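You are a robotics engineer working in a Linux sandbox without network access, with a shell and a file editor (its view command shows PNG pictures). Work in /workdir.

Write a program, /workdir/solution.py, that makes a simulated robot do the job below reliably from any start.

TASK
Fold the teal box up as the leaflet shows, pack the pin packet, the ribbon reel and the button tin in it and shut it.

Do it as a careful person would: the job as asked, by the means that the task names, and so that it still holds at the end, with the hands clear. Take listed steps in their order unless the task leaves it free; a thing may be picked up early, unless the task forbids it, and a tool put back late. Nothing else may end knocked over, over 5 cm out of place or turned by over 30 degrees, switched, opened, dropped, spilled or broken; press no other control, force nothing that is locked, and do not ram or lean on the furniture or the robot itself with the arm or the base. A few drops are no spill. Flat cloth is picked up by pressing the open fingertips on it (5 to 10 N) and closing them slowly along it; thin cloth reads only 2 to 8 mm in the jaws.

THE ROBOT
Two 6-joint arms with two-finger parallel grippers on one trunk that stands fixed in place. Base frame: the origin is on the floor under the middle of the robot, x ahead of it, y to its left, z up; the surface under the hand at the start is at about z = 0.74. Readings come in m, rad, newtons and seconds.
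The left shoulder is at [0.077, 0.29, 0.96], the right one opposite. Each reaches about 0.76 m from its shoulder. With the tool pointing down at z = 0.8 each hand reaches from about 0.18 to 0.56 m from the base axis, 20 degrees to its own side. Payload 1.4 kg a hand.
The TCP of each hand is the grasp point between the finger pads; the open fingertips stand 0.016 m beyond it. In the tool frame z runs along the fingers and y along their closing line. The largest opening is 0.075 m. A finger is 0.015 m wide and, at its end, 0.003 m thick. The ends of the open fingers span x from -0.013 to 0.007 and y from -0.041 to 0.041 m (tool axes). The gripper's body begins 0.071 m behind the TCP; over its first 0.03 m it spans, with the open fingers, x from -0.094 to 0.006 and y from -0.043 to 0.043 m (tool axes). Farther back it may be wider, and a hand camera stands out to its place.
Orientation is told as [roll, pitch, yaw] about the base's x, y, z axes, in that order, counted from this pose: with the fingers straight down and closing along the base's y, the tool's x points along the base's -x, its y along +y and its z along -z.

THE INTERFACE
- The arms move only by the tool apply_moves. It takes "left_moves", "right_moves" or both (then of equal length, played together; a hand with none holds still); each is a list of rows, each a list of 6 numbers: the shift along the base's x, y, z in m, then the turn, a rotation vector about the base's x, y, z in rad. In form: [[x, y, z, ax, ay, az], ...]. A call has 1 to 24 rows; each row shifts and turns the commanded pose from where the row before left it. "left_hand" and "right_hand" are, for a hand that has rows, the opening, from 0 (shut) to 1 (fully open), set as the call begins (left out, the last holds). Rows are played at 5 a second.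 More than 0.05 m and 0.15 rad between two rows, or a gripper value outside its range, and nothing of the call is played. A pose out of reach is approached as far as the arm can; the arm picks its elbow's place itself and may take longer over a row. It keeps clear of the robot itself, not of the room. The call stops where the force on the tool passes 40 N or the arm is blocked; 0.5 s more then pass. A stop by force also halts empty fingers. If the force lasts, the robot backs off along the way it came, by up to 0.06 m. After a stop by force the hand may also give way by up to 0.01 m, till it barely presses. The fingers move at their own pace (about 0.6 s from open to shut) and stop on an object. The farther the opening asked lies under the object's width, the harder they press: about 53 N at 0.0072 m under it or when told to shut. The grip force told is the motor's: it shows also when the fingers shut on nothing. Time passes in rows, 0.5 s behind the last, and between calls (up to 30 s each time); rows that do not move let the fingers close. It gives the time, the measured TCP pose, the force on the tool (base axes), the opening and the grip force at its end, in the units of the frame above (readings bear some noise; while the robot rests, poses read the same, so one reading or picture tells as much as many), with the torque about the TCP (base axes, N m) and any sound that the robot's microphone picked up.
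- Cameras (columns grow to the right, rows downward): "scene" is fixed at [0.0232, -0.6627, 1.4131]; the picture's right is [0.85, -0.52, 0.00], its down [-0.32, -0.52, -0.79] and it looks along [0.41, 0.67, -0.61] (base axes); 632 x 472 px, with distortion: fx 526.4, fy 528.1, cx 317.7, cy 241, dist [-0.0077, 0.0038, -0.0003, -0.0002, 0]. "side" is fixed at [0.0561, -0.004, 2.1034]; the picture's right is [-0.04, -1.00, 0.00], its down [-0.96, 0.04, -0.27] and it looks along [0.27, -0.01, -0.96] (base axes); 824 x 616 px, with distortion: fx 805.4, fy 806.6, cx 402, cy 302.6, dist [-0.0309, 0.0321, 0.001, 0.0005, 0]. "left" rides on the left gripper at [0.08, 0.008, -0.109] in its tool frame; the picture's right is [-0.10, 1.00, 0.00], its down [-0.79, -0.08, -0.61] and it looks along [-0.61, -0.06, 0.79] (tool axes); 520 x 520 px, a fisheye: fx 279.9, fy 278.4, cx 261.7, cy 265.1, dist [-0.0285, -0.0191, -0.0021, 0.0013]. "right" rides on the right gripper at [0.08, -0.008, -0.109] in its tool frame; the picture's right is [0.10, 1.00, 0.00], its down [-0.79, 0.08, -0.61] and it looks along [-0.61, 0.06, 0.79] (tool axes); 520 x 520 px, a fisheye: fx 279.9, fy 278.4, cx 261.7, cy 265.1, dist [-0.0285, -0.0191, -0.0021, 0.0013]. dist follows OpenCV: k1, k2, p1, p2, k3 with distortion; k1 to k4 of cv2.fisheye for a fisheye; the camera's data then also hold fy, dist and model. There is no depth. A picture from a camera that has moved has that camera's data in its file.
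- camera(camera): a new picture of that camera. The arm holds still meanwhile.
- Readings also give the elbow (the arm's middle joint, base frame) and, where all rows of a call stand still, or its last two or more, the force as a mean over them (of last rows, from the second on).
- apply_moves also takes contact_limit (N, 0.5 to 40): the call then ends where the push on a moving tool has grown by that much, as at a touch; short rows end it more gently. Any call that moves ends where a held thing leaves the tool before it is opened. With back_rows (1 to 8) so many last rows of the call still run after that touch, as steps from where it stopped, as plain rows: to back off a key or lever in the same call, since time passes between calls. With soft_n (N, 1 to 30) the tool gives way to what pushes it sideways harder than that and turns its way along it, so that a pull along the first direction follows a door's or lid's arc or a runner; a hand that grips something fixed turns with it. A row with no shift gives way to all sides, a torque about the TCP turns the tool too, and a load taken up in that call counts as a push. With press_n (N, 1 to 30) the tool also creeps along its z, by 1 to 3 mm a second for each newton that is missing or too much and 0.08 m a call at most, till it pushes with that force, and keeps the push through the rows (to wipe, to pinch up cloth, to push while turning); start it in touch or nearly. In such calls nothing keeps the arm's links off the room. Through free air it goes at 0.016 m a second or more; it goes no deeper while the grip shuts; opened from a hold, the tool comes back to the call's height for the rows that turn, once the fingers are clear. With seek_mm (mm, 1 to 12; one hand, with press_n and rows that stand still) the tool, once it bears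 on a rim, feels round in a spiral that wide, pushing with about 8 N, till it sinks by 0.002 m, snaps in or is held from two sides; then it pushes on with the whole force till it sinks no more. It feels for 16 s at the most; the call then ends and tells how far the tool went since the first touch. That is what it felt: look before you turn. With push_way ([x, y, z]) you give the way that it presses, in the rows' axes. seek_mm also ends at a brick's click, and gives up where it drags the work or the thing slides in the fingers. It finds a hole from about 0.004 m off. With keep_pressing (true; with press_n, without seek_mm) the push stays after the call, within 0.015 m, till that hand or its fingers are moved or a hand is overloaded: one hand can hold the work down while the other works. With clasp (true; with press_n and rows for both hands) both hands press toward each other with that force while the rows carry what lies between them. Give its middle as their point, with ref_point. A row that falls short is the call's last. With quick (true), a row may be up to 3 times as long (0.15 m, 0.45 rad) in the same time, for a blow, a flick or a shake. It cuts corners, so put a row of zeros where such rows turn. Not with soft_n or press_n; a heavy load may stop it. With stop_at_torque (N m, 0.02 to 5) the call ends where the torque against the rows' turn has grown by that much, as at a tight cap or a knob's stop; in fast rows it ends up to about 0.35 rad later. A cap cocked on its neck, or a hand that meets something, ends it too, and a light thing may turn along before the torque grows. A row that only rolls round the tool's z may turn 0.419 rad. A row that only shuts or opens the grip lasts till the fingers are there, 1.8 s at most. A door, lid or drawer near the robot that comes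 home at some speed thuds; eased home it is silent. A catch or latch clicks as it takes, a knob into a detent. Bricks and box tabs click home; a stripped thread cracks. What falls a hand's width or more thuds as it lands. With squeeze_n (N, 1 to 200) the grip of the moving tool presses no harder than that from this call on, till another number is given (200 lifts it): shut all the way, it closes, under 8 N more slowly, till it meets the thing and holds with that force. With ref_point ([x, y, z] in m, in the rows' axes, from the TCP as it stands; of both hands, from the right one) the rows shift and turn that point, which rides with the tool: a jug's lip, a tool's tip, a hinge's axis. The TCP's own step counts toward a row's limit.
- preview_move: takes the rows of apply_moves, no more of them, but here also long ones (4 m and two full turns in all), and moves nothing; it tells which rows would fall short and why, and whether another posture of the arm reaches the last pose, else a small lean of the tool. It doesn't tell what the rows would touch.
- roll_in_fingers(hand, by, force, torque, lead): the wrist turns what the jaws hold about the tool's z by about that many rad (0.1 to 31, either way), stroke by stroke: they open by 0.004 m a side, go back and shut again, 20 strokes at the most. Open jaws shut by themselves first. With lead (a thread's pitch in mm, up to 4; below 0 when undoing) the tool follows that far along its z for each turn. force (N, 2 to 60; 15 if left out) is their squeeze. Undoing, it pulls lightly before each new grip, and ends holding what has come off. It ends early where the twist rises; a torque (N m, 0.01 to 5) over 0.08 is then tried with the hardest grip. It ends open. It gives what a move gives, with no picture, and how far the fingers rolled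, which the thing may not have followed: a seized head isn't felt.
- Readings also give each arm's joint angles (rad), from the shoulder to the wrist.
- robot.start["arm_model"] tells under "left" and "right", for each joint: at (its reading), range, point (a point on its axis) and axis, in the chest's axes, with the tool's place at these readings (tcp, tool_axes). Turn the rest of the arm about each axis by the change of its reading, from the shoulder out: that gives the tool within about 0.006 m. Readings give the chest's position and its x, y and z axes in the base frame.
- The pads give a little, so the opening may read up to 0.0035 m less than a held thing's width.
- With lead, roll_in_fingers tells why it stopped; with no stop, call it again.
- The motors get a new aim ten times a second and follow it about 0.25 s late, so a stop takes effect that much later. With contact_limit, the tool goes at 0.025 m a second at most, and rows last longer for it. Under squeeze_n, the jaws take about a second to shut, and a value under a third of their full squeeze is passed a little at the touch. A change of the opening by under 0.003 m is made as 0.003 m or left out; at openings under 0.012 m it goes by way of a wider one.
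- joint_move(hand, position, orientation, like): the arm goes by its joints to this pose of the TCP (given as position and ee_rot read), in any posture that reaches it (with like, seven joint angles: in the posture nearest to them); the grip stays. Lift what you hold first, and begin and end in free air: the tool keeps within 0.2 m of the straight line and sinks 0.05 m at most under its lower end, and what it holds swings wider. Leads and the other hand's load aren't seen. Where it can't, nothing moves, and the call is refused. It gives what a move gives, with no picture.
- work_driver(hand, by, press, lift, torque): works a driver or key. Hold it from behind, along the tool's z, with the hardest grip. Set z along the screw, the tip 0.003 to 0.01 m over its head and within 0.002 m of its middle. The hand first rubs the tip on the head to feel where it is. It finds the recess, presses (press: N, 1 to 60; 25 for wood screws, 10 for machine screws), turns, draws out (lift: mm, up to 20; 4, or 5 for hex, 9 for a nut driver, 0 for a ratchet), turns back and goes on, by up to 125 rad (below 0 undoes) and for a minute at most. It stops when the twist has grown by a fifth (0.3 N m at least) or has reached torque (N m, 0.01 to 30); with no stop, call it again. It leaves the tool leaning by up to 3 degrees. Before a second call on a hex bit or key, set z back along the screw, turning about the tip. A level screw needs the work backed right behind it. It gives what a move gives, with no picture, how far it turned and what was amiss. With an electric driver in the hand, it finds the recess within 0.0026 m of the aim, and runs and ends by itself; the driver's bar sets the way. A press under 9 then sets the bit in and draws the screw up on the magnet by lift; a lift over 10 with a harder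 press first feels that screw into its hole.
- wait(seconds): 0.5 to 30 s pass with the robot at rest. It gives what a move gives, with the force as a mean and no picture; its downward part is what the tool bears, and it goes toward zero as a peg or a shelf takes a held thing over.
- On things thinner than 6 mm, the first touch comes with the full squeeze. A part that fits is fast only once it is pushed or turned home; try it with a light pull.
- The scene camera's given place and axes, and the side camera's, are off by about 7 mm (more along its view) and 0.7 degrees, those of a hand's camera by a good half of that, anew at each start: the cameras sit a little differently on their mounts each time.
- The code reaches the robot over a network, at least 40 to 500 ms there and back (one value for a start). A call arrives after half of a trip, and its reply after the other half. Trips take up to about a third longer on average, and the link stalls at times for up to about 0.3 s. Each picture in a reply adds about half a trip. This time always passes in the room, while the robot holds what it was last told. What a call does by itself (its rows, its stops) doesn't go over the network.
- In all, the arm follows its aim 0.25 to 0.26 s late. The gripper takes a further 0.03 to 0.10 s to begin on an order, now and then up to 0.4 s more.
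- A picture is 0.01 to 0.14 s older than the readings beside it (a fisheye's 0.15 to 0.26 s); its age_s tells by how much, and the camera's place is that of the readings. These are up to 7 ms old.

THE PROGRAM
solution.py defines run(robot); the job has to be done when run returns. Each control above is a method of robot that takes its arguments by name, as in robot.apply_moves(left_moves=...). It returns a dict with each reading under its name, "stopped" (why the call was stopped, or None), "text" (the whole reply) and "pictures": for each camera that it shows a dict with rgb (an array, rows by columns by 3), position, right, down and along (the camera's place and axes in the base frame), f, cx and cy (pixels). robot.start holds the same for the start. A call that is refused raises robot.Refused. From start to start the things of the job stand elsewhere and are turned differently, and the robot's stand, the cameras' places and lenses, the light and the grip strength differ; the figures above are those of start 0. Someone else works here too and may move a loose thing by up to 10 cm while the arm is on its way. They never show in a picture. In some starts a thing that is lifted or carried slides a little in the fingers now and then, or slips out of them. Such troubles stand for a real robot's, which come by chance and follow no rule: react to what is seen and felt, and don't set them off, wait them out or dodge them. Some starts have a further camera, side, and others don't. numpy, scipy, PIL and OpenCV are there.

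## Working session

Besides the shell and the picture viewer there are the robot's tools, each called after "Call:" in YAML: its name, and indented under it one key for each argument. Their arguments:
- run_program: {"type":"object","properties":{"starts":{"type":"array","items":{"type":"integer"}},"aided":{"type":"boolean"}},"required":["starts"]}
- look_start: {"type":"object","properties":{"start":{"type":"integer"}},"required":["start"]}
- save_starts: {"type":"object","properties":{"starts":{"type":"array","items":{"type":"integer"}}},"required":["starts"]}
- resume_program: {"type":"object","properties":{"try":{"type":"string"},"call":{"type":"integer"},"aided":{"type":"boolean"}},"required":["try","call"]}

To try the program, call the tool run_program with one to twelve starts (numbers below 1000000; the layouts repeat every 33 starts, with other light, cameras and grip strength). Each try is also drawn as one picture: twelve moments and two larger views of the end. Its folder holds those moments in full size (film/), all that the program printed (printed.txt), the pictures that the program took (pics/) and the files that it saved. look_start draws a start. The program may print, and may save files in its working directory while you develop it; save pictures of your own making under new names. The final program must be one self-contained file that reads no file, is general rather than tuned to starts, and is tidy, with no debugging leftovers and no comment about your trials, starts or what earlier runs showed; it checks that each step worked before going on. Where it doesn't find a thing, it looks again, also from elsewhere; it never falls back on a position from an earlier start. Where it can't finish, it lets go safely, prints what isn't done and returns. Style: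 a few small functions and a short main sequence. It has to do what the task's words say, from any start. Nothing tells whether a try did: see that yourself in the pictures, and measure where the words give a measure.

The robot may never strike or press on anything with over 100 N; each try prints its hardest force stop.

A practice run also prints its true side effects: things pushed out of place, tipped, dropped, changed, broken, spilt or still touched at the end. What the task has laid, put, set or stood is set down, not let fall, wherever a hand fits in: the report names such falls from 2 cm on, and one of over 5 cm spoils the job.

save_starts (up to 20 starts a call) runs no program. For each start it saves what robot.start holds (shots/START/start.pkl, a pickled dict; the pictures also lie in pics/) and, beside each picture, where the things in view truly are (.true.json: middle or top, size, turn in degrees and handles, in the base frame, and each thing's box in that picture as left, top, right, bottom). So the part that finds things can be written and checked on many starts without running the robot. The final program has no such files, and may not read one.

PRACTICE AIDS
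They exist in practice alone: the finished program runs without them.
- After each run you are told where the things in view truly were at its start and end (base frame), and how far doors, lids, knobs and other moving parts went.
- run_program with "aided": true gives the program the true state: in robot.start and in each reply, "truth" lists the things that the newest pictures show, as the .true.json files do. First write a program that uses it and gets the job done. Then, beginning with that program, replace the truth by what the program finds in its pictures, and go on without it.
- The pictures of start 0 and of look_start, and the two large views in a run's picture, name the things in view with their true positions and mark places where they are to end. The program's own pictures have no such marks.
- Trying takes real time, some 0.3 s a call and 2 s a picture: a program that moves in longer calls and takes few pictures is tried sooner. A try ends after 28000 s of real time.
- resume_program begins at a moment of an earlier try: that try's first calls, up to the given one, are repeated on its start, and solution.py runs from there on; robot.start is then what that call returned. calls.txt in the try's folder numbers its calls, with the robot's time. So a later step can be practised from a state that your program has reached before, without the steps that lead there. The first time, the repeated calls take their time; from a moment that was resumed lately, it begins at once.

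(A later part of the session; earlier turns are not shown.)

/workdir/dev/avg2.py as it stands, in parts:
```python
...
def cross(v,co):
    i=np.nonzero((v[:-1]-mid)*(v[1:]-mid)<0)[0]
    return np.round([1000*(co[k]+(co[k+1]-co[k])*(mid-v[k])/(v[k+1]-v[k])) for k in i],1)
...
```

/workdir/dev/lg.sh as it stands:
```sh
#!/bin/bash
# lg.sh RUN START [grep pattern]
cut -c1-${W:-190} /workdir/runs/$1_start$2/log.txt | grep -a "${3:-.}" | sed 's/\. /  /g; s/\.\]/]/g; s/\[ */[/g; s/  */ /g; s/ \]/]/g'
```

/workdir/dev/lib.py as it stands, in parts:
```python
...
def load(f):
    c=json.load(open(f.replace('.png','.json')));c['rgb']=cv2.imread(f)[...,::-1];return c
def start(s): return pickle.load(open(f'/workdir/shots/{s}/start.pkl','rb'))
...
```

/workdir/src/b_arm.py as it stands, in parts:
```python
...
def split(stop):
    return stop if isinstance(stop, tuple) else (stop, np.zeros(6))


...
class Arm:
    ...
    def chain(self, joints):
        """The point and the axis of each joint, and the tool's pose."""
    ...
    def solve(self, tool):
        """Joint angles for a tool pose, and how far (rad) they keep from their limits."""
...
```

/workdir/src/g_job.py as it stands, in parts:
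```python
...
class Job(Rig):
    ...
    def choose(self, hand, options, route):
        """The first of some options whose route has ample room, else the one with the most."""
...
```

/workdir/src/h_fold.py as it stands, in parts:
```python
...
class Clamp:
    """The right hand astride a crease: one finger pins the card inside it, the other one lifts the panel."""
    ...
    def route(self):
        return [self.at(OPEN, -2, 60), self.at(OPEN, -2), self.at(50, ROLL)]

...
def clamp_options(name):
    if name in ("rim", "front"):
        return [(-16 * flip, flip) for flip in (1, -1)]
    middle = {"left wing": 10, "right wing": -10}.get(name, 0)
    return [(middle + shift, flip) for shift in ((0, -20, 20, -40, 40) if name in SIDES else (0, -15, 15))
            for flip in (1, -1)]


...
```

```bash
cd /workdir; W=150 dev/lg.sh 073 12 | sed -n 5,62p
```

```text
mark survey: call 19 t36
L25 t45 r s0.83 [449 -174 -171] d[-0.3 3.4 0.1] 
 m26 stroke r tip[-94 -2 14] off[-0 -2 0] g75 f[-0 0 0] [449 -177 -171] 
 m27 stroke r tip[-94 -2 3] off[0 -2 3] g75 f[0 0 3] [449 -177 -171] 
 m28 level r tip[-93 -0 1] off[1 -0 -0] g75 f[-2 0 15] [449 -177 -171] 
 m29 catch_edge r tip[-92 -1 1] off[2 -1 -1] g75 f[-1 0 20] [449 -177 -171] 
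 m30 catch_edge r tip[-90 -1 1] off[1 -1 -0] g68 f[-3 -1 19] [450 -177 -171] 
 m31 catch_edge r tip[-86 -1 -1] off[2 -1 -2] g68 f[-8 1 22] [450 -177 -171] 
 m32 catch_edge r tip[-86 -1 -0] off[-1 -1 -2] g68 f[-7 1 22] [450 -177 -171] LS3
 m33 lift_edge r tip[-78 -0 18] off[-0 -0 -1] g59 f[-3 0 12] [446 -178 -171] LS7
 m34 stroke r tip[-93 1 9] off[-3 1 3] g75 f[3 2 2] [446 -178 -171] LS7
 m35 stroke r tip[-93 1 61] off[-3 1 -0] g75 f[4 0 0] [446 -178 -171] LS7
L36 t62 r s0.92 [447 -174 -171] d[1.4 3.8 -0.2] LS13 | LS13/7
 m37 stroke r tip[-93 0 13] off[0 0 -1] g75 f[-0 0 0] [446 -178 -171] LS7
 m38 stroke r tip[-93 0 5] off[-0 0 4] g75 f[0 1 3] [446 -178 -171] LS7
 m39 level r tip[-92 1 3] off[1 1 1] g75 f[-0 -0 15] [446 -178 -171] LS7
 m40 catch_edge r tip[-92 1 1] off[1 1 -0] g75 f[-1 0 18] [446 -178 -171] LS7
 m41 catch_edge r tip[-91 0 -0] off[-0 0 -2] g68 f[-5 0 18] [448 -177 -171] LS7
 m42 catch_edge r tip[-88 -0 -2] off[1 -0 -3] g68 f[-6 -1 21] [448 -177 -171] LS8
 m43 catch_edge r tip[-88 -0 -1] off[-1 -0 -3] g68 f[-7 -0 20] [448 -177 -171] LS9
 m44 lift_edge r tip[-78 0 18] off[1 0 0] g56 f[-2 1 12] [436 -180 -172] LS14
 m45 stroke r tip[-94 2 8] off[-2 2 2] g75 f[2 -0 1] [436 -180 -172] LS14
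 m46 stroke r tip[-94 1 61] off[-2 1 -1] g75 f[3 -0 -0] [436 -180 -172] LS14
L47 t78 r s0.85 [436 -177 -172] d[0.4 3.2 0.2] LS15 
 m48 stroke r tip[-93 0 14] off[-0 0 1] g75 f[-0 -0 1] [436 -180 -172] LS14
 m49 stroke r tip[-93 -0 4] off[-0 -0 3] g75 f[1 0 3] [436 -180 -172] LS14
 m50 level r tip[-92 2 2] off[1 2 0] g75 f[0 -0 16] [436 -180 -172] LS14
 m51 catch_edge r tip[-91 1 1] off[1 1 -0] g75 f[4 0 15] [436 -180 -172] LS14
 m52 catch_edge r tip[-90 1 1] off[-0 1 -1] g67 f[-3 0 17] [437 -180 -172] LS14
 m53 catch_edge r tip[-86 -0 -1] off[2 -0 -3] g67 f[-6 -1 21] [437 -180 -172] LS14
 m54 catch_edge r tip[-86 -1 -1] off[-2 -1 -3] g67 f[-7 0 21] [437 -180 -172] LS16
 m55 lift_edge r tip[-76 1 17] off[1 1 -1] g52 f[-3 1 10] [424 -183 -172] LS20
 m56 stroke r tip[-94 2 8] off[-3 2 2] g75 f[3 1 1] [424 -183 -172] LS20
 m57 stroke r tip[-91 2 60] off[0 2 -1] g75 f[4 1 -1] [424 -183 -172] LS20
L58 t96 r s0.92 [424 -180 -172] d[0.4 3 -0.1] LS19 
 m59 stroke r tip[-92 1 10] off[-0 1 -4] g75 f[-0 -1 1] [424 -183 -172] LS20
 m63 stroke r tip[-91 -1 3] off[0 -1 2] g75 f[1 2 5] [424 -183 -172] LS20
 m64 level r tip[-90 -0 1] off[2 -0 -0] g75 f[-0 -1 13] [424 -183 -172] LS20
 m65 catch_edge r tip[-90 -0 0] off[2 -0 -1] g75 f[4 -0 20] [424 -183 -172] LS20
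 m66 catch_edge r tip[-89 -0 1] off[-1 -0 -0] g63 f[-4 1 16] [424 -183 -172] LS21
 m67 catch_edge r tip[-87 -1 -0] off[1 -1 -2] g58 f[-6 -1 19] [424 -183 -172] LS22
 m68 catch_edge r tip[-89 -1 0] off[-3 -1 -2] g54 f[-7 0 18] [424 -184 -172] LS23
 m69 lift_edge r tip[-75 2 15] off[7 2 -1] g45 f[-3 1 10] [407 -188 -173] LS50
 m70 stroke r tip[-96 3 8] off[-2 3 2] g75 f[2 1 2] [407 -188 -173] LS22
 m71 stroke r tip[-93 2 60] off[-0 2 -1] g75 f[3 -0 -0] [407 -188 -173] LS22
L72 t116 r s0.92 [408 -184 -173] d[0.8 3.8 0.2] LS22 
 m73 stroke r tip[-89 0 10] off[2 0 -3] g75 f[0 -1 0] [407 -188 -173] LS22
 m74 stroke r tip[-90 0 3] off[1 0 3] g75 f[1 0 4] [407 -188 -173] LS22
 m75 level r tip[-89 1 2] off[2 1 1] g75 f[0 -1 13] [407 -188 -173] LS22
 m76 catch_edge r tip[-89 2 0] off[2 2 -1] g75 f[5 1 20] [407 -188 -173] LS22
 m77 catch_edge r tip[-89 1 1] off[-1 1 -1] g63 f[-4 0 17] [407 -188 -173] LS22
 m78 catch_edge r tip[-86 0 -1] off[1 0 -3] g58 f[-6 -1 21] [406 -188 -173] LS23
 m79 catch_edge r tip[-89 -0 -1] off[-4 -0 -2] g51 f[-7 -1 16] [405 -189 -173] LS25
 m80 lift_edge r tip[-76 2 15] off[7 2 -0] g43 f[-2 1 11] [390 -192 -174] LS54
 m81 stroke r tip[-97 2 7] off[-2 2 1] g75 f[3 0 1] [389 -192 -174] LS24
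 m82 stroke r tip[-96 2 61] off[-1 2 -1] g75 f[3 0 -1] [389 -192 -174] LS24
L83 t133 r s0.92 [391 -188 -174] d[1.6 4.2 0.1] LS24 
 m84 stroke r tip[-88 1 10] off[2 1 -3] g75 f[-0 -1 1] [389 -192 -174] LS24
```

```bash
cd /workdir; W=130 dev/lg.sh 073 3 | awk '/^L88/,0' | head -70
```

```text
L88 t156 r s0.83 [382 -352 -17] d[15.4 4.2 0.9] LS64 
 m89 stroke r tip[94 -2 11] off[-0 -2 -2] g75 f[1 0 1] [367 -356 -18] 
 m90 stroke r tip[94 -1 5] off[0 -1 4] g75 f[-1 -1 3] [367 -356 -18] 
 m91 level r tip[93 -0 3] off[-1 -0 2] g74 f[-1 0 16] [367 -356 -18] 
 m92 catch_edge r tip[93 -0 1] off[-1 -0 -0] g74 f[-2 -2 15] [367 -356 -18] 
 m93 catch_edge r tip[93 0 0] off[1 0 -1] g61 f[3 -1 19] [368 -357 -18] 
 m94 catch_edge r tip[88 -1 -1] off[-3 -1 -3] g61 f[5 -1 23] [368 -357 -18] 
 m95 catch_edge r tip[88 -1 -1] off[1 -1 -2] g60 f[8 -1 23] [368 -357 -18] 
 m96 lift_edge r tip[82 -1 15] off[1 -1 -2] g52 f[4 -1 11] [365 -355 -19] RS11
 m97 stroke r tip[102 -1 7] off[4 -1 1] g75 f[-2 -1 1] [365 -355 -19] RS11
 m98 stroke r tip[100 -0 60] off[3 -0 -2] g75 f[-2 -0 -1] [365 -355 -19] RS11
L99 t173 r s0.84 [376 -352 -18] d[11.5 2.8 1.1] LS64 RS11 
 m100 stroke r tip[93 -2 13] off[0 -2 -0] g75 f[-0 -1 0] [365 -355 -19] RS11
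 m101 stroke r tip[93 -2 2] off[-0 -2 2] g75 f[-0 -0 0] [365 -355 -19] RS11
 m102 level r tip[93 -1 0] off[-1 -1 -1] g75 f[-1 0 11] [365 -355 -19] RS11
 m103 catch_edge r tip[93 -1 0] off[-1 -1 -1] g75 f[-3 1 22] [365 -355 -19] RS11
 m104 catch_edge r tip[92 0 1] off[1 0 -1] g70 f[3 -0 18] [366 -356 -18] RS11
 m105 catch_edge r tip[87 0 -1] off[-4 0 -2] g67 f[8 0 26] [367 -356 -18] RS11
 m106 catch_edge r tip[86 1 -0] off[1 1 -2] g66 f[7 0 25] [367 -356 -18] RS13
 m107 lift_edge r tip[79 0 15] off[2 0 -3] g55 f[4 -0 10] [365 -356 -19] RS63
 m108 stroke r tip[97 -1 7] off[4 -1 1] g75 f[-1 0 1] [365 -356 -19] RS28
 m109 stroke r tip[93 -1 59] off[-0 -1 -3] g75 f[-2 -1 0] [365 -356 -19] RS28
L110 t191 r s0.84 [377 -353 -18] d[12.1 3.3 0.9] LS64 RS27 
 m111 stroke r tip[91 -0 14] off[2 -0 1] g75 f[0 1 0] [365 -356 -19] RS28
 m112 stroke r tip[90 -1 2] off[0 -1 2] g75 f[-0 -0 -0] [365 -356 -19] RS28
 m113 lift_edge r tip[89 1 0] off[0 1 -1] g75 f[3 -0 20] [365 -356 -19] RS28
 m114 lift_edge r tip[83 2 -1] off[1 2 -3] g65 f[6 -0 22] [365 -356 -19] RS29
 m115 lift_edge r tip[70 1 12] off[-1 1 -4] g45 f[4 0 11] [365 -356 -19] LS63 RS89
 m116 stroke r tip[91 0 7] off[3 0 1] g75 f[-0 1 0] [365 -356 -19] RS44
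 m117 stroke r tip[85 -1 55] off[-2 -1 -6] g75 f[-1 -0 1] [365 -356 -19] RS44
L118 t207 r s0.82 [377 -353 -18] d[12.3 3.5 1] LS64 RS46 
 m119 stroke r tip[81 -1 13] off[1 -1 -1] g75 f[-1 0 1] [365 -356 -19] RS44
 m120 stroke r tip[82 -0 2] off[2 -0 1] g75 f[0 -0 2] [365 -356 -19] RS44
 m121 lift_edge r tip[81 1 0] off[1 1 -1] g75 f[-0 -0 19] [365 -356 -19] RS44
 m122 lift_edge r tip[65 -0 -1] off[-8 -0 -3] g44 f[3 -0 24] [366 -357 -18] LS63 RS76
 m123 lift_edge r tip[55 0 8] off[-6 0 -6] g32 f[5 -0 9] [366 -357 -19] LS63 RS120
 m124 stroke r tip[80 -0 7] off[1 -0 1] g75 f[-2 0 1] [366 -357 -19] RS62
 m125 stroke r tip[76 -1 55] off[-3 -1 -6] g75 f[-1 -0 0] [366 -357 -19] LS63 RS62
L126 t222 r s0.88 [378 -352 -18] d[11.8 4.5 1.1] LS64 RS64 
 m127 stroke r tip[81 -2 21] off[11 -2 8] g75 f[1 -1 2] [366 -357 -19] RS26
 m131 stroke r tip[73 1 4] off[3 1 4] g75 f[0 -0 6] [366 -357 -19] 
 m132 lift_edge r tip[72 2 2] off[2 2 1] g75 f[-0 -1 20] [366 -357 -19] 
 m133 lift_edge r tip[69 2 0] off[6 2 -1] g56 f[2 -2 21] [366 -357 -19] 
 m134 lift_edge r tip[58 2 11] off[-6 2 -7] g41 f[6 -0 9] [366 -356 -19] LS63 RS19
 m135 press_over r tip[54 -0 6] off[1 -0 -3] g30 f[3 -0 14] [365 -356 -19] LS63 RS19
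 m137 press_over r tip[53 1 8] off[1 1 -3] g30 f[5 -1 7] [365 -356 -19] LS63 RS19
 m138 stroke r tip[81 -0 6] off[3 -0 0] g75 f[-1 -1 2] [365 -356 -19] RS10
 m139 stroke r tip[67 3 51] off[-11 3 -10] g75 f[-2 0 -0] [365 -356 -19] LS63 RS19
L140 t255 r s0.78 [378 -353 -18] d[12.7 3.1 1] LS63 RS20 
 m141 stroke r tip[86 1 9] off[-5 1 -4] g75 f[0 1 2] [365 -356 -19] RS4
 m144 stroke r tip[88 -4 2] off[-3 -4 2] g75 f[-1 1 5] [365 -356 -19] RS19
 m145 level r tip[87 -3 2] off[-5 -3 0] g75 f[-1 0 11] [365 -356 -19] RS19
 m146 catch_edge r tip[87 -2 1] off[-4 -2 -1] g75 f[-3 0 23] [365 -356 -19] RS19
 m147 catch_edge r tip[88 -1 1] off[2 -1 -1] g65 f[4 -1 16] [365 -356 -19] RS21
 m148 catch_edge r tip[83 -2 -6] off[-4 -2 -7] g61 f[4 -2 27] [365 -356 -19] RS19
 m149 catch_edge r tip[85 -1 -1] off[4 -1 -2] g60 f[8 -1 25] [365 -356 -19] RS22
 m150 catch_edge r tip[83 -2 -5] off[-1 -2 -7] g60 f[6 -1 27] [365 -356 -19] RS20
 m151 catch_edge r tip[85 -1 -1] off[4 -1 -2] g60 f[6 0 23] [365 -356 -19] RS22
 m152 lift_edge r tip[76 -2 15] off[-1 -2 -2] g47 f[6 -0 8] [360 -354 -20] RS66
 m153 stroke r tip[96 -2 6] off[3 -2 0] g74 f[-0 -2 2] [360 -354 -20] RS33
 m154 stroke r tip[86 2 57] off[-7 2 -4] g74 f[-2 -0 -0] [360 -354 -20] RS33
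L155 t276 r s0.82 [375 -353 -19] d[14.9 1.4 1.4] LS64 RS33 
 m156 stroke r tip[85 2 7] off[-2 2 -6] g74 f[0 0 -0] [360 -354 -20] RS18
[159] stops so far: 1, the hardest at 40 N
[159] stopped in row 2 (right hand): the force on the tool passed its limit at 40 N (the readings are from after the stop); the co
 m159 stroke r tip[86 2 4] off[0 0 0] g74 f[-2 1 6] [360 -354 -20] RS21
 TROUBLE a move was cut short: stopped in row 2 (right hand): the force on the tool passed its limit at 40 N (the readings are fr
 m160 let_go r tip[86 2 4] off[-0 -0 0] g74 f[-1 1 3] [360 -355 -20] RS21
 m161 let_go r tip[87 1 23] off[-0 -0 -6] g74 f[-0 -0 0] [359 -354 -20] RS24
 m162 let_go r tip[92 1 75] off[5 -0 1] g74 f[0 -0 -0] [359 -354 -20] RS24
```

```bash
cd /workdir; W=130 dev/lg.sh 073 26 | awk '/^L25/,/^L53/' | grep -v 'stroke r'; W=130 dev/lg.sh 073 26 | awk '/^L70/,/^L98/' | grep -v 'stroke r';  W=130 dev/lg.sh 073 20 | awk '/^L98/,/^L136/' | grep -v 'stroke r'; for s in 26 3 12 20 25; do python3 - <<E
import pickle
d=pickle.load(open('/workdir/shots/$s/start.pkl','rb'));t=d['text']
import re
print($s,[l[:200] for l in t.split('\n') if 'grip' in l.lower() or 'squeeze' in l.lower()][:3])
E
done
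```

```text
L25 t47 r s0.86 [435 -176 -85] d[6.4 5.7 1.8] 
 m28 level r tip[94 -0 3] off[0 -0 2] g75 f[-1 1 13] [429 -182 -87] 
 m29 catch_edge r tip[94 -1 1] off[-0 -1 -0] g75 f[-1 -0 14] [429 -182 -87] 
 m30 catch_edge r tip[91 -1 1] off[-2 -1 -0] g65 f[3 0 14] [430 -185 -87] 
 m31 catch_edge r tip[89 -1 0] off[-0 -1 -1] g65 f[7 1 24] [430 -185 -87] 
 m32 lift_edge r tip[80 -1 17] off[-2 -1 -1] g58 f[4 -1 28] [430 -185 -87] RS51
L35 t66 r s0.92 [437 -177 -85] d[7.6 7.3 1.8] RS19 
 m38 level r tip[93 1 1] off[1 1 -0] g75 f[-2 1 13] [429 -184 -87] RS22
 m39 catch_edge r tip[91 1 1] off[-1 1 -0] g75 f[0 1 15] [429 -184 -87] RS22
 m40 catch_edge r tip[88 1 1] off[-1 1 -0] g65 f[3 0 18] [430 -187 -87] RS22
 m41 catch_edge r tip[87 -1 1] off[0 -1 -1] g65 f[6 1 26] [430 -187 -87] RS22
 m42 lift_edge r tip[74 1 14] off[-4 1 -3] g49 f[6 -1 29] [430 -187 -87] RS80
L45 t84 r s0.86 [437 -178 -85] d[7 8.4 1.7] RS36 
 m48 lift_edge r tip[86 -0 0] off[-0 -0 -1] g75 f[1 2 18] [430 -186 -87] RS38
 m49 lift_edge r tip[77 -0 0] off[-2 -0 -1] g55 f[5 1 21] [430 -187 -87] RS52
 m50 lift_edge r tip[58 -0 8] off[-15 -0 -10] g27 f[4 -2 28] [430 -187 -87] RS118
L53 t100 r s0.93 [438 -178 -85] d[7.8 8.7 1.8] RS61 
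L252 t565 r s0.81 [379 -348 -20] d[12.3 8.7 1.1] F20 Rim77 In83 LS88 LF92 LB91 RS83 RF90 RB89 | In83/36 Rim77/44 F20/30
 m255 lift_edge r tip[-18 -86 1] off[-2 -0 -0] g75 f[1 -1 17] [367 -357 -21] F30 Rim44 In36 LS87 LF91 RS85 RF90
 m256 lift_edge r tip[-18 -76 1] off[-2 3 -1] g55 f[-0 -4 21] [367 -357 -21] F47 Rim45 In36 LS87 LF91 RS85 RF90
 m257 lift_edge r tip[-18 -66 3] off[-2 9 -3] g36 f[-0 -3 24] [367 -357 -21] F79 Rim27 In46 LS87 LF91 RS85 RF90
L260 t582 r s0.82 [379 -348 -20] d[12.4 8.7 1.1] F31 Rim88 In94 LS88 LF92 LB91 RS84 RF90 RB89 | In94/36 Rim88/33 F31/38
mark fold_front: call 260 t582
 m261 let_go l tip[8 275 7] off[2 2 4] g75 f[-4 1 1] [367 -357 -21] F38 Rim33 In36 LS87 LF91 RS85 RF90
 m262 let_go l tip[-2 290 9] off[-3 1 -11] g75 f[3 -1 -0] [367 -356 -20] F38 Rim33 In36 LS87 LF91 RS85 RF90
 m263 let_go l tip[8 290 67] off[7 1 2] g75 f[0 -1 1] [367 -356 -20] F38 Rim33 In36 LS87 LF91 RS85 RF90
L267 t601 r s0.82 [392 -308 -22] d[15.7 13.7 1.1] F34 Rim88 In94 LS88 LF89 LB92 RS84 RF88 RB88 | In94/36 Rim88/44 F34/39
 TROUBLE the box has moved
L270 t607 r s0.86 [391 -309 -22] d[14.6 13.2 1.4] F34 Rim87 In93 LS88 LF92 LB92 RS85 RF91 RB88 | In93/36 F34/39 Rim87/44
 m271 drag r tip[-86 -4 24] off[-4 -4 0] g45 f[0 -0 0] [376 -322 -23] F39 Rim44 In36 LS87 LF91 LB91 RS85 RF90 
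 m272 drag r tip[-84 -3 23] off[-1 -3 -0] g2 f[-0 -1 2] [375 -321 -23] F38 Rim44 In36 LS88 LF91 LB91 RS85 RF90 R
 m274 drag r tip[24 170 25] off[-8 2 2] g2 f[2 -2 6] [381 -177 179] F38 Rim44 In36 LS85 LF91 LB91 RS85 RF90 R
 m275 drag r tip[-80 -7 23] off[3 -7 -1] g45 f[-0 -0 0] [381 -177 179] F38 Rim44 In36 LS85 LF91 LB91 RS85 RF90 
 m276 drag r tip[-80 -7 76] off[3 -7 -3] g75 f[0 0 -0] [381 -177 179] F38 Rim44 In36 LS85 LF91 LB91 RS85 RF90 
L277 t623 r s0.84 [390 -167 -180] d[9.3 10.3 1.2] F33 Rim88 In93 LS87 LF92 LB91 RS86 RF90 RB88 | In93/36 F33/38 Rim88/44
L283 t638 l s0.83 [384 -178 -179] d[3.2 -0.9 1.8] F35 Rim39 In42 LS87 LF92 LB91 RS85 RF90 RB88 | In42/36 Rim39/44
 m284 step l tip[-1 -9 3] off[-1 -4 -4] g75 f[5 -5 14] [382 -178 179] F38 Rim44 In36 LS85 LF91 LB91 RS85 RF90 RB8
L290 t655 r s0.91 [390 -169 -179] d[6.9 9.3 1.7] F35 Rim39 In42 LS86 LF92 LB90 RS85 RF90 RB87 | In42/36 Rim39/44
 m295 level r tip[-80 201 2] off[2 0 1] g75 f[0 0 14] [383 -178 179] F38 Rim44 In36 LS85 LF91 LB91 RS85 RF90 RB
 m296 catch_edge r tip[-80 201 1] off[2 0 -1] g74 f[5 -1 21] [383 -178 179] F38 Rim44 In36 LS85 LF91 LB91 RS85
 m297 catch_edge r tip[-79 203 1] off[-1 2 -1] g66 f[-6 -1 18] [383 -179 179] F38 Rim44 In36 LS85 LF91 LB91 RS85
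 m298 catch_edge r tip[-74 202 -0] off[3 0 -2] g64 f[-7 1 23] [383 -179 179] F38 Rim44 In36 LS85 LF91 LB91 RS85
 m299 catch_edge r tip[-74 202 -0] off[-1 0 -2] g64 f[-8 -1 23] [383 -179 179] F38 Rim44 In36 LS85 LF91 LB91 LW2 
 m300 lift_edge r tip[-64 200 16] off[2 -1 -2] g53 f[-6 0 8] [383 -179 179] F38 Rim44 In36 LS85 LF91 LB91 LW20 
L303 t675 r s0.90 [391 -168 -179] d[7.8 10.6 1.6] F35 Rim39 In42 LS85 LF92 LB90 LW18 RS85 RF90 RB86 | In42/36 Rim39/43
 m306 level r tip[-77 202 2] off[2 1 0] g74 f[-2 2 15] [383 -179 179] F38 Rim43 In36 LS85 LF91 LB91 LW20 RS85 RF
 m307 catch_edge r tip[-77 202 0] off[3 1 -1] g74 f[5 1 21] [383 -179 179] F38 Rim43 In36 LS85 LF91 LB91 LW20
 m308 catch_edge r tip[-75 204 1] off[1 3 0] g66 f[-3 -0 18] [383 -179 180] F38 Rim43 In36 LS85 LF91 LB91 LW20 RS
 m309 catch_edge r tip[-71 203 0] off[3 1 -1] g66 f[-8 0 24] [383 -179 180] F38 Rim43 In36 LS85 LF91 LB91 LW21
 m310 catch_edge r tip[-70 203 0] off[-1 1 -1] g66 f[-7 -0 23] [383 -179 180] F38 Rim43 In36 LS85 LF91 LB91 LW22
 m311 lift_edge r tip[-56 202 13] off[2 1 -3] g45 f[-7 -0 7] [383 -179 179] F38 Rim43 In36 LS85 LF91 LB91 LW94 
L314 t694 r s0.87 [391 -169 -179] d[8.1 10.1 1.5] F35 Rim39 In42 LS84 LF92 LB91 LW44 RS85 RF90 RB87 | In42/36 Rim39/43
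 m317 lift_edge r tip[-68 201 1] off[4 0 0] g75 f[-3 -0 19] [383 -179 179] F38 Rim43 In36 LS85 LF91 LB91 LW47 RS8
 m318 lift_edge r tip[-53 201 0] off[11 -1 -1] g49 f[-3 2 22] [383 -179 179] F38 Rim43 In36 LS85 LF91 LB91 LW79 
 m319 lift_edge r tip[-41 199 10] off[8 -2 -6] g36 f[-7 -0 8] [383 -180 179] F38 Rim43 In36 LS85 LF91 LB91 LW126
 m320 press_over r tip[-40 198 5] off[-1 -3 -1] g23 f[-2 1 14] [383 -180 179] F38 Rim43 In36 LS85 LF91 LB91 LW15
 m322 press_over r tip[-37 201 8] off[1 -1 -1] g24 f[-4 -1 7] [383 -180 179] F38 Rim43 In36 LS85 LF91 LB91 LW15
L325 t724 r s0.75 [391 -170 -180] d[8.1 10.5 1.2] F35 Rim39 In42 LS84 LF92 LB91 LW96 RS84 RF90 RB87 | In42/36 Rim39/43
L328 t729 r s0.91 [391 -170 -180] d[7.6 9.6 1.2] F35 Rim39 In42 LS84 LF92 LB90 LW96 RS85 RF90 RB86 | In42/36 Rim39/43
 m331 level r tip[87 200 1] off[5 -1 -0] g75 f[-0 -1 11] [383 -180 179] F38 Rim43 In36 LS85 LF91 LB91 RS85 RF90
 m332 catch_edge r tip[86 199 1] off[5 -2 0] g74 f[6 1 23] [383 -180 179] F38 Rim43 In36 LS85 LF91 LB91 RS85
 m333 catch_edge r tip[83 201 1] off[-2 0 -0] g64 f[-0 -0 15] [383 -180 179] F38 Rim43 In36 LS85 LF91 LB91 RS85
 m334 catch_edge r tip[83 201 1] off[2 -1 -1] g61 f[8 1 29] [383 -180 179] F38 Rim43 In36 LS85 LF91 LB91 RS85
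 m335 lift_edge r tip[73 202 15] off[-2 0 -2] g51 f[3 -0 23] [383 -180 179] F38 Rim43 In36 LS85 LF91 LB91 RS85 
L338 t747 r s0.88 [391 -171 -180] d[7.6 8.8 1.1] F35 Rim39 In42 LS84 LF92 LB90 LW96 RS85 RF90 RB86 RW23 | RW23/27 In42/36 Rim3
 m341 level r tip[84 201 1] off[5 -0 0] g75 f[0 1 13] [383 -180 179] F38 Rim43 In36 LS85 LF91 LB91 RS85 RF90
 m342 catch_edge r tip[84 201 2] off[5 0 0] g75 f[5 1 21] [383 -180 179] F38 Rim43 In36 LS85 LF91 LB91 RS85 RF
 m343 catch_edge r tip[80 203 1] off[-3 2 -1] g64 f[-0 0 14] [383 -181 178] F38 Rim43 In36 LS85 LF91 LB91 RS85
 m344 catch_edge r tip[80 203 1] off[2 1 -1] g57 f[7 -0 28] [383 -181 178] F38 Rim43 In36 LS85 LF91 LB91 RS85
 m345 catch_edge r tip[80 202 1] off[2 1 -1] g57 f[3 1 24] [383 -181 178] F38 Rim43 In36 LS85 LF91 LB91 RS85
 m346 lift_edge r tip[67 203 12] off[-4 2 -3] g40 f[5 -0 22] [383 -181 178] F38 Rim43 In36 LS85 LF91 LB91 RS85 
L349 t765 r s0.91 [391 -172 -180] d[7.8 9.5 1.8] F35 Rim39 In42 LS83 LF92 LB90 LW96 RS85 RF90 RB86 RW47 | In42/36 Rim39/43
 m352 lift_edge r tip[75 201 2] off[5 -1 0] g74 f[1 1 18] [383 -181 178] F38 Rim43 In36 LS85 LF91 LB91 RS85 
 m353 lift_edge r tip[64 201 2] off[1 -0 0] g52 f[2 -0 21] [383 -181 178] F38 Rim43 In36 LS85 LF91 LB91 RS85 
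 m354 lift_edge r tip[51 203 12] off[-9 1 -5] g36 f[6 0 22] [383 -181 178] F38 Rim43 In36 LS85 LF91 LB91 RS85 
 m355 press_over r tip[46 203 6] off[-3 2 -0] g22 f[4 1 24] [383 -181 178] F38 Rim43 In36 LS85 LF91 LB91 RS85
 m357 press_over r tip[46 202 10] off[2 1 1] g22 f[1 0 16] [383 -181 178] F38 Rim43 In36 LS85 LF91 LB91 RS85 RF
L360 t794 r s0.89 [391 -172 -180] d[8.3 8.8 1.9] F35 Rim39 In42 LS83 LF92 LB90 LW96 RS85 RF90 RB86 RW96 | In42/36 Rim39/43
L364 t802 r s0.92 [392 -172 -180] d[8.8 8.6 1.9] F35 Rim39 In42 LS85 LF92 LB91 LW96 RS85 RF90 RB87 RW96 | In42/36 Rim39/43
 m367 level r tip[3 267 1] off[3 -0 -0] g75 f[-2 -1 14] [383 -181 178] F38 Rim43 In36 LS85 LF91 LB91 RS85 RF89
 m368 catch_edge r tip[3 266 1] off[3 -2 -0] g75 f[-0 -1 16] [383 -181 178] F38 Rim43 In36 LS85 LF91 LB91 RS85
 m369 catch_edge r tip[2 263 1] off[2 -2 -0] g67 f[-0 4 18] [383 -181 178] F38 Rim43 In36 LS85 LF91 LW95 RS85
 m370 catch_edge r tip[5 260 -0] off[5 -1 -2] g67 f[-0 6 24] [383 -181 178] F38 Rim43 In36 LS85 LF91 LW95 RS85
 m371 catch_edge r tip[5 260 -0] off[5 1 -2] g67 f[-1 7 24] [383 -181 178] F38 Rim43 In36 LS85 LF91 LW95 RS85
 m372 lift_edge r tip[6 249 14] off[6 -3 -4] g55 f[-0 3 29] [383 -181 178] F38 Rim43 In36 Fl68 LS85 LF91 LW95 
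L375 t821 r s0.90 [392 -172 -180] d[8 8.5 1.8] F35 Rim39 In42 Fl25 LS85 LF92 LB91 LW97 RS85 RF90 RB87 RW96 | Fl25/31 In42/36
 m378 lift_edge r tip[-1 263 0] off[-1 -1 -1] g75 f[-2 1 17] [384 -181 178] F38 Rim43 In36 Fl31 LS85 LF91 LW95 
 m379 lift_edge r tip[-1 257 0] off[-1 -0 -1] g66 f[-1 4 22] [384 -182 178] F38 Rim43 In36 Fl33 LS85 LF91 LW95 
 m380 lift_edge r tip[2 238 9] off[2 -4 -5] g38 f[-1 5 30] [384 -182 178] F38 Rim43 In36 Fl110 LS85 LF91 LW95
L383 t837 r s0.90 [393 -173 -180] d[8.6 9.3 1.8] F35 Rim39 In42 Fl57 LS84 LF92 LB91 LW96 RS85 RF90 RB87 RW96 | In42/36 Rim39/4
L385 t843 r s0.70 [392 -172 -180] d[7.8 10 1.8] F35 Rim39 In42 Fl56 LS85 LF92 LB91 LW96 RS84 RF90 RB87 RW97 | In42/36 Rim3
 m386 lift_by_wing r tip[-76 199 15] off[1 -1 0] g45 f[-0 0 1] [384 -182 178] F38 Rim43 In36 Fl58 LS85 LF91 LB
 m387 lift_by_wing r tip[-77 199 15] off[-0 -1 -1] g3 f[0 0 2] [384 -182 178] F38 Rim43 In36 Fl58 LS85 LF91 LB91 L
 m388 lift_by_wing r tip[-78 137 105] off[-0 5 -7] g3 f[-1 5 -2] [384 -182 178] F38 Rim43 In36 Fl57 LS85 LF91 LB9
 m390 lift_by_wing r tip[-77 173 76] off[-0 -6 4] g3 f[0 0 2] [384 -182 178] F38 Rim43 In36 Lid7 Fl57 LS85 LF91 L
 m391 lift_by_wing r tip[-78 173 73] off[-1 -6 2] g35 f[-1 1 1] [384 -182 178] F38 Rim43 In36 LS85 LF91 LB91 LW
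 m392 lift_by_wing r tip[-77 169 129] off[1 -6 -2] g35 f[0 0 -2] [384 -182 178] F38 Rim43 In36 B22 LS85 LF91 LB9
 m393 lift_by_wing r tip[-77 169 150] off[0 -7 -1] g75 f[0 1 -0] [384 -182 178] F38 Rim43 In36 B22 LS85 LF91 LB9
L394 t869 r s0.73 [392 -172 -180] d[7.7 10.2 1.8] F35 Rim39 In42 B21 Fl54 LS86 LF92 LB91 LW92 RS85 RF90 RB87 RW97 | In42/36 
L397 t878 r s0.88 [392 -172 -180] d[7.7 9.6 1.8] F35 Rim38 In42 B21 Fl55 LS86 LF92 LB91 LW91 RS85 RF90 RB87 RW97 | In42/36 Rim
 m398 raise_lid r tip[23 246 100] off[1 -1 1] g75 f[0 -0 -0] [384 -182 178] F38 Rim43 In36 Fl57 LS85 LF91 LB91 
 m400 raise_lid r tip[5 25 164] off[5 1 -4] g75 f[1 3 4] [384 -182 178] F38 Rim43 In36 B91 Lid14 Fl56 LS85 LF9
 m402 set_back_wall r tip[23 210 166] off[0 1 -1] g75 f[1 -2 -0] [384 -182 178] F38 Rim43 In36 B45 Fl57 LS84 LF
L403 t899 r s0.77 [392 -172 -180] d[8.3 10 1.7] F36 Rim39 In42 B46 Lid2 Fl29 LS86 LF92 LB91 LW91 RS84 RF90 RB87 RW97 | Fl2
mark fold_lid: call 403 t899
 m404 let_go l tip[2 2 7] off[-3 0 4] g75 f[1 -2 0] [384 -183 178] F38 Rim43 In36 B45 Fl57 LS84 LF91 LB92 RS84 
 m405 let_go l tip[9 -22 11] off[4 -6 -10] g75 f[-2 1 -1] [382 -179 179] F38 Rim43 In36 Fl57 LS84 LF91 RS84 
 m406 let_go l tip[-4 -11 76] off[-8 5 9] g75 f[-0 0 0] [382 -179 179] F37 Rim42 In35 Fl57 LS84 LF91 LB92 RS8
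 m417 pick_up l tip[-40 -308 32] off[2 1 -4] g64 f[2 0 -0] [382 -179 179] F37 Rim42 In35 Fl57 LF91 LW90 RF89
 m420 pick_up l tip[-41 -308 9] off[1 -0 -1] g64 f[-0 1 1] [382 -179 179] F37 Rim42 In35 Fl57 LF91 LW90 RF89
 m421 pick_up l tip[-39 -308 7] off[3 0 -3] g41 f[0 0 3] [382 -179 179] F37 Rim42 In35 Fl57 LF91 LW90 RF89 RB
 m422 put_in l tip[-44 -306 64] off[-2 2 -0] g41 f[-0 0 -0] [382 -179 179] F37 Rim42 In35 Fl57 LF91 LW90 RF89 
L428 t940 l s0.01 [392 -172 -180] d[75.3 159 0.7] F36 Rim39 In42 B46 Lid2 Fl29 LS86 LF92 LB91 LW91 RS84 RF90 RB87 RW97 | 
 m429 put_in l tip[38 8 57] off[2 -2 -5] g41 f[-0 0 0] [317 -331 179] F38 Rim44 In36 Fl57 LS84 LF91 RS84 RF89 R
 m430 put_in l tip[38 8 5] off[2 -2 -0] g41 f[-0 0 6] [318 -348 177] F29 Rim43 In36 Fl57 LS84 LF91 RS84 RF89 R
[431] left hand out of reach, approached as far as the arm can: row 1 (row 1: the arm can't take that pose from this posture; shor
 m431 put_in l tip[38 9 7] off[0 0 0] g49 f[-0 1 1] [318 -348 177] F29 Rim43 In36 Fl57 LS84 LF91 RS84 RF89 RB87
 TROUBLE a move was cut short: out of reach
 m432 let_go l tip[39 9 7] off[0 -0 -0] g75 f[0 -1 0] [318 -348 177] F29 Rim43 In36 Fl57 LS84 LF91 RS84 RF89 R
 m433 let_go l tip[39 -0 7] off[1 2 -22] g75 f[-1 5 2] [318 -348 177] F29 Rim43 In36 Fl57 LS84 LF91 LW90 RF8
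 m434 let_go l tip[49 -19 29] off[11 -17 -45] g75 f[1 -0 -1] [318 -348 177] F29 Rim43 In36 Fl57 LS84 LF91 LW90 
 m445 pick_up r tip[25 -306 31] off[-0 5 -5] g72 f[1 0 -0] [318 -348 177] F29 Rim43 In36 LF91 RF89
 m449 pick_up r tip[26 -305 12] off[2 6 2] g72 f[1 -1 6] [318 -348 177] F29 Rim43 In36 LF91 RF89
 m450 pick_up r tip[25 -306 12] off[0 5 2] g48 f[2 -0 7] [318 -348 177] F29 Rim43 In36 LF91 RF89
 m451 put_in r tip[27 -304 43] off[2 7 -21] g48 f[0 0 -1] [318 -348 177] F29 Rim43 In36 LF91 RF89
L456 t993 r s0.78 [327 -339 -182] d[10.5 11.4 1.2] F34 Rim37 In41 B46 Lid2 Fl29 LS85 LF91 LB91 LW91 RS85 RF90 RB87 RW97 | In4
 m457 put_in r tip[-33 39 63] off[-1 1 2] g48 f[-2 1 0] [234 -480 163] F37 Rim46 In38 B40 LS84 LF91 LB92 LW90
 m458 put_in r tip[-26 38 2] off[6 -0 -3] g48 f[0 -3 10] [218 -497 161] F29 Rim43 In36 B40 LS84 LF91 LB92 RS84
 m459 put_in r tip[-22 38 2] off[10 -0 -2] g57 f[0 -2 11] [218 -497 161] F29 Rim43 In36 B40 LS84 LF91 LB92 RS84
 m460 put_in r tip[-29 41 81] off[-7 4 4] g57 f[-1 0 -2] [218 -497 161] F29 Rim43 In36 B40 LS84 LF91 LB92 RS84
 m461 put_in r tip[-25 40 131] off[-3 3 4] g75 f[1 0 -0] [218 -497 161] F29 Rim43 In36 B40 LS84 LF91 LB92 RS84
L462 t1006 r s0.07 [327 -339 -182] d[109.5 158.4 17.2] F34 Rim37 In41 B46 Lid2 Fl29 LS85 LF91 LB91 LW91 RS85 RF90 RB87 RW97 |
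[463] right hand out of reach, approached as far as the arm can: row 15 (row 15: the arm would meet the other arm; short by 0.012 
 TROUBLE a move was cut short: out of reach
[464] right hand out of reach, approached as far as the arm can: row 1 (row 1: the arm would meet the other arm; short by 0.031 m 
 TROUBLE a move was cut short: out of reach
[465] right hand out of reach, approached as far as the arm can: row 1 (row 1: the arm would meet the other arm; short by 0.032 m 
 TROUBLE a move was cut short: out of reach
[466] right hand out of reach, approached as far as the arm can: row 1 (row 1: the arm would meet the other arm; short by 0.033 m 
 TROUBLE a move was cut short: out of reach
[467] right hand out of reach, approached as far as the arm can: row 1 (row 1: the arm would meet the other arm; short by 0.031 m 
 TROUBLE a move was cut short: out of reach
FAILED the button tin could not be packed
L70 t137 r s0.85 [379 -344 -19] d[13.8 9.2 1.7] RS60 
 m73 level r tip[-98 0 1] off[-4 0 0] g75 f[-0 -0 12] [365 -353 -21] 
 m74 catch_edge r tip[-98 -1 1] off[-3 -1 0] g75 f[-4 1 24] [365 -353 -21] 
 m75 catch_edge r tip[-94 1 1] off[2 1 -0] g62 f[0 1 15] [365 -353 -21] 
 m76 catch_edge r tip[-94 -1 1] off[-1 -1 -1] g61 f[-8 0 30] [365 -353 -21] 
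 m77 lift_edge r tip[-86 -2 15] off[2 -2 -2] g55 f[-4 -0 23] [365 -353 -21] LS48
L80 t155 r s0.88 [379 -343 -19] d[13.7 9.6 1.5] LS18 RS61 
 m83 level r tip[-94 -1 1] off[-2 -1 -1] g75 f[-0 1 12] [365 -353 -21] LS20
 m84 catch_edge r tip[-94 -1 1] off[-2 -1 0] g75 f[-4 -1 21] [365 -353 -21] LS20
 m85 catch_edge r tip[-89 0 1] off[3 0 -0] g66 f[-2 -1 18] [365 -353 -21] LS20
 m86 catch_edge r tip[-89 -1 1] off[-1 -1 -0] g65 f[-7 -1 29] [365 -353 -21] LS20
 m87 lift_edge r tip[-77 -2 15] off[2 -2 -2] g51 f[-4 -1 22] [365 -353 -21] LS76 RS59
L90 t173 r s0.87 [379 -343 -20] d[13.5 9.7 1.5] LS35 RS61 
 m93 lift_edge r tip[-90 -0 1] off[-3 -0 -1] g75 f[-1 1 13] [365 -353 -21] LS36
 m94 lift_edge r tip[-79 -0 1] off[0 -0 -1] g52 f[-2 -1 20] [365 -353 -21] LS56
 m95 lift_edge r tip[-63 -1 9] off[12 -1 -8] g28 f[-5 1 18] [365 -353 -21] LS115 RS59
L98 t190 r s0.91 [379 -343 -20] d[13.7 9.6 1.5] LS59 RS61 
L98 t200 r s0.82 [378 -349 -17] d[6.8 6.6 1.2] LS63 
 m101 level r tip[94 0 2] off[-0 0 1] g74 f[0 1 16] [371 -356 -18] 
 m102 catch_edge r tip[94 0 1] off[-0 0 -0] g74 f[-3 0 15] [371 -356 -18] 
 m103 catch_edge r tip[93 2 0] off[1 2 -1] g66 f[4 1 18] [371 -356 -18] 
 m104 catch_edge r tip[88 2 -2] off[-4 2 -3] g62 f[6 -1 24] [372 -356 -18] 
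 m105 catch_edge r tip[87 2 -1] off[1 2 -3] g62 f[7 -1 26] [371 -356 -18] RS2
 m106 lift_edge r tip[81 2 15] off[1 2 -3] g54 f[5 -1 10] [370 -356 -18] RS13
L109 t220 r s0.91 [376 -350 -17] d[7.2 5 0.9] LS64 RS14 
 m112 level r tip[91 1 1] off[-2 1 -0] g75 f[-1 1 13] [369 -356 -18] RS13
 m113 catch_edge r tip[91 1 0] off[-2 1 -1] g74 f[-4 2 20] [369 -356 -18] RS13
 m114 catch_edge r tip[89 3 -0] off[-0 3 -2] g62 f[4 1 17] [369 -356 -18] RS13
 m115 catch_edge r tip[85 3 -2] off[-3 3 -3] g62 f[7 -0 24] [369 -356 -18] RS13
 m116 catch_edge r tip[85 3 -1] off[1 3 -3] g62 f[7 0 24] [369 -356 -18] RS14
 m117 lift_edge r tip[79 3 15] off[2 3 -2] g52 f[7 -0 9] [369 -356 -18] RS62
L120 t239 r s0.87 [376 -350 -17] d[6.8 4.7 0.7] LS63 RS28 
 m123 lift_edge r tip[87 2 1] off[-2 2 -1] g74 f[-1 0 18] [369 -355 -18] RS28
 m124 lift_edge r tip[81 1 -1] off[-0 1 -3] g64 f[4 -0 22] [369 -356 -18] RS29
 m125 lift_edge r tip[68 1 12] off[-2 1 -3] g45 f[5 -0 12] [369 -356 -18] LS62 RS88
L128 t256 r s0.89 [375 -350 -17] d[6.2 5.8 0.6] LS63 RS47 
 m131 lift_edge r tip[79 2 -0] off[-1 2 -2] g74 f[0 -1 18] [369 -356 -18] RS44
 m132 lift_edge r tip[69 2 -2] off[-5 2 -3] g56 f[3 1 23] [370 -356 -18] RS60
 m133 lift_edge r tip[53 2 9] off[-11 2 -9] g32 f[4 0 9] [370 -356 -18] LS62 RS120
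L136 t272 r s0.88 [376 -350 -17] d[6.5 5.5 0.6] LS63 RS63 
26 []
3 []
12 []
20 []
25 []
```

```bash
cd /workdir/dev; cat > t9.py <<'E'
from lib import *
class R: pass
r=R();r.start=start(3);job=Job(r);arm=job.arms['right']
np.set_printoptions(precision=2)
def show(tag,stop):
    T,load=stop;q=arm.solve(T)[0];points,axes,_=arm.chain(q)
    tq=np.cross(axes,T[:3,3]-points)@load[:3]+axes@load[3:];b=tq/STIFFNESS
    print(tag,'q',q,'tq',tq/1000,'rot %.2f lin %.0f'%(np.linalg.norm(b@axes),np.linalg.norm(b@np.cross(axes,T[:3,3]-points))))
for place,name in ((FOLDING,'right side'),(FOLDING,'left side'),((449,-177,-171),'left side'),((429,-182,-87),'right side'),(PACKING,'left wing'),(PACKING,'right wing')):
    job.box=Box(place);o=job.choose('right',clamp_options(name),lambda *o:Clamp(job.box,name,*o).route());c=Clamp(job.box,name,*o);print(place,name,o)
    for gap,roll,outer in ((66,0,0),(62,15,-4),(56,31,-3)): show(roll,c.at(gap,roll,down=27,outer=outer,inward=5))
E
python3 t9.py
```

```text
(380, -350, -17) right side (0, 1)
0 q [-0.29  0.78  1.66  0.7  -0.    1.58] tq [ 0.23 10.7   6.61  0.36  1.19 -0.22] rot 0.28 lin 103
15 q [-0.29  0.58  2.03  0.27  0.    1.58] tq [ 0.23 10.46  7.63  1.99  1.09 -0.52] rot 0.44 lin 145
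31 q [-0.29  0.48  2.37 -0.25  0.    1.58] tq [ 0.23 10.56  8.47  3.92  0.89 -0.8 ] rot 0.64 lin 200
(380, -350, -17) left side (0, 1)
0 q [ 0.07  0.34  2.45  0.35 -0.   -1.2 ] tq [-0.23  5.57  2.04 -0.76 -1.11 -0.22] rot 0.11 lin 30
15 q [ 0.01  0.51  2.16  0.72 -0.08 -1.27] tq [-0.23  5.85  1.27 -2.26 -0.71 -0.52] rot 0.17 lin 50
31 q [-0.03  0.75  1.82  1.09 -0.13 -1.34] tq [-0.23  5.79 -0.02 -4.1  -0.3  -0.8 ] rot 0.36 lin 104
(449, -177, -171) left side (0, 1)
0 q [ 0.19  1.1   1.05  1.   -0.    1.6 ] tq [ 0.3  12.98  7.25  0.39  1.19 -0.22] rot 0.32 lin 128
15 q [0.19 0.83 1.57 0.48 0.01 1.61] tq [ 0.3  12.74  8.39  2.03  1.05 -0.52] rot 0.48 lin 170
31 q [ 0.2   0.67  1.98 -0.06  0.02  1.61] tq [ 0.3  12.85  9.43  3.96  0.81 -0.8 ] rot 0.69 lin 228
(429, -182, -87) right side (0, -1)
0 q [ 0.07  0.81  1.61  0.73 -0.    0.02] tq [ 1.87  9.58  4.4  -1.2   0.04  0.22] rot 0.06 lin 60
15 q [0.19 0.83 1.56 0.79 0.26 0.15] tq [ 1.87  9.52  4.15 -1.46 -0.94  0.52] rot 0.10 lin 68
31 q [0.31 0.92 1.44 0.93 0.52 0.3 ] tq [ 1.87  9.29  3.41 -2.21 -2.18  0.8 ] rot 0.24 lin 93
(400, -165, -180) left wing (10, 1)
0 q [-0.26  0.85  1.53  0.76 -0.    1.31] tq [-0.33 10.96  6.44  0.04  1.14 -0.22] rot 0.25 lin 99
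15 q [-0.29  0.65  1.91  0.33 -0.07  1.29] tq [-0.33 10.68  7.38  1.56  1.36 -0.52] rot 0.41 lin 136
31 q [-0.34  0.53  2.25 -0.16 -0.17  1.28] tq [-0.33 10.69  8.13  3.32  1.61 -0.8 ] rot 0.58 lin 182
(400, -165, -180) right wing (-10, -1)
0 q [-0.4   0.44  2.29  0.41 -0.    1.17] tq [ 0.33  6.55  2.43 -0.79  1.1   0.22] rot 0.12 lin 36
15 q [-0.34  0.61  1.98  0.8   0.09  1.24] tq [ 0.33  6.83  1.73 -2.27  0.67  0.52] rot 0.15 lin 53
31 q [-0.29  0.86  1.61  1.19  0.15  1.32] tq [ 0.33  6.76  0.54 -4.11  0.24  0.8 ] rot 0.34 lin 105
```

```bash
cd /workdir; ls old; grep -l -i 'drag\|slide' old/* dev/*.py | head; grep -a -i -l 'drag\|slid' runs/0[0-6]*/printed.txt | head; W=130 dev/lg.sh 073 20 | awk '/^L21 /,/^L79 /' | grep  'lift_edge\|^L' | cut -c1-110
```

```text
clamp041.py
click040.py
close_ok.py
dev2
lib.py
src
src2
wings045.py
dev/ops.py
runs/015_start24/printed.txt
runs/017_start24/printed.txt
runs/024_start24/printed.txt
runs/036_start26/printed.txt
L21 t45 r s0.88 [444 -144 -182] d[0.8 5.7 0.8] 
 m28 lift_edge r tip[-78 1 18] off[1 1 0] g57 f[-3 0 11] [441 -150 177] LS9
L31 t63 r s0.89 [443 -145 -183] d[2.9 5.3 0.5] LS15 | LS15/9
 m41 lift_edge r tip[-72 1 16] off[4 1 -2] g53 f[-4 -0 11] [429 -151 176] LS52
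L44 t86 r s0.88 [431 -146 -183] d[2.2 5.1 0.7] LS23 
 m52 lift_edge r tip[-70 2 15] off[4 2 -1] g48 f[-4 1 10] [420 -152 175] LS67
L55 t105 r s0.91 [421 -147 -184] d[0.8 4.9 1.1] LS31 
 m59 lift_edge r tip[-85 20 -0] off[3 0 -2] g74 f[-4 -1 18] [420 -152 175] LS32
 m60 lift_edge r tip[-78 21 -2] off[3 1 -3] g65 f[-5 1 21] [420 -152 175] LS33
 m61 lift_edge r tip[-59 23 11] off[6 3 -4] g43 f[-3 1 9] [406 -153 175] LS88
L64 t123 r s0.87 [406 -147 -185] d[2.1 5.6 0.3] LS42 
L68 t134 r s0.81 [406 -145 -184] d[2 7.6 0.6] LS42 
 m71 lift_edge r tip[-83 -1 0] off[0 -1 -1] g75 f[-3 -1 19] [404 -153 175] LS43
 m72 lift_edge r tip[-68 -0 -1] off[7 -0 -2] g46 f[-4 0 22] [405 -153 175] LS72
 m73 lift_edge r tip[-54 -1 10] off[11 -1 -6] g30 f[-3 -1 13] [401 -153 175] LS120
L76 t150 r s0.90 [405 -146 -184] d[5.2 7.4 0.9] LS64 
L79 t158 r s0.93 [403 -146 -185] d[3.1 7.2 0.2] LS64 grep: old/dev2: Is a directory
grep: old/src: Is a directory
grep: old/src2: Is a directory
```

```bash
cd /workdir; grep -a -i 'drag\|slid' runs/015_start24/printed.txt runs/017_start24/printed.txt runs/024_start24/printed.txt runs/036_start26/printed.txt | cut -c1-200 | head -24; grep -n -i -A12 'def drag\|def slide' dev/ops.py | head -40
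```

```text
runs/015_start24/printed.txt:slid: t40 [ 421.  -30. -115.  742.    0.] RF10 | tip [100.7  40.2  64.8] f [-0.6 -1.4  1.3] gap 29.4
runs/017_start24/printed.txt:slid: t37 [ 425.  -30. -113.  742.    0.]  | tip [97.6 36.6 24.8] f [-0.2  0.8 -2.7] gap 29.4
runs/024_start24/printed.txt:dragged: t9 [ 395.  -96. -115.  741.    0.]  | tip [-18.6  26.5   6.3] f [-4.3 -0.6  6.9] gap 74.7
runs/024_start24/printed.txt:mark dragged: call 6
runs/036_start26/printed.txt:mark slid: call 138
```

```bash
cd /workdir; ls runs/024_start24; head -12 runs/024_start24/printed.txt | cut -c1-200; head -12 runs/024_start24/calls.txt | cut -c1-260
```

```text
calls.txt
dragged.pkl
film
film.png
pics
pinch.pkl
printed.txt
solution.py
calib right 103 [ -5.8  -4.6  -2.9  14.   -5.1 -46.5] [-1.3 -4.2  3.2]
down: t6 [ 421.  -31. -115.  741.    0.]  | tip [ 4.  30.3  4.6] f [-0.3  1.  10.8] gap 75.0
dragged: t9 [ 395.  -96. -115.  741.    0.]  | tip [-18.6  26.5   6.3] f [-4.3 -0.6  6.9] gap 74.7
up: t11 [ 393.  -98. -115.  741.    0.] 
mark dragged: call 6
0.7000000000000011 [ -5.4 -26.  -14.3  30.8  -3.8 -20.4]
held: t17 [ 393.  -98. -115.  741.    0.]  | tip [-38.   -4.9   5.6] f [-1.2 -2.7 15.7] gap 0.0
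sg 1 0.3341278912397221
calib right 134 [ -6.7  -2.   -6.6   6.  -18.5 -46.4] [ 2.6  2.1 -0.3]
 scoop: t28 [ 394.  -98. -115.  741.    0.]  | tip [-29.8 -13.8   3.9] f [-0.5  1.2  7.5] gap 75.0
 scoop: t31 [ 398.  -97. -113.  741.    0.] B3 | tip [-49.5  -6.8  15.1] f [ 2.7  2.  -1.6] gap 75.0
 scoop: t36 [ 398.  -97. -113.  741.    0.]  | tip [-42.9   0.9  46.5] f [ 0.3 -2.   0. ] gap 75.0
1 2.3 s apply_moves
2 3.9 s apply_moves
3 3.9 s camera
4 6.1 s apply_moves
5 9.3 s apply_moves
6 10.7 s apply_moves
7 11.4 s joint_move
8 14.2 s apply_moves
9 16.8 s apply_moves
10 19.0 s apply_moves
11 20.8 s apply_moves
12 21.7 s apply_moves
```

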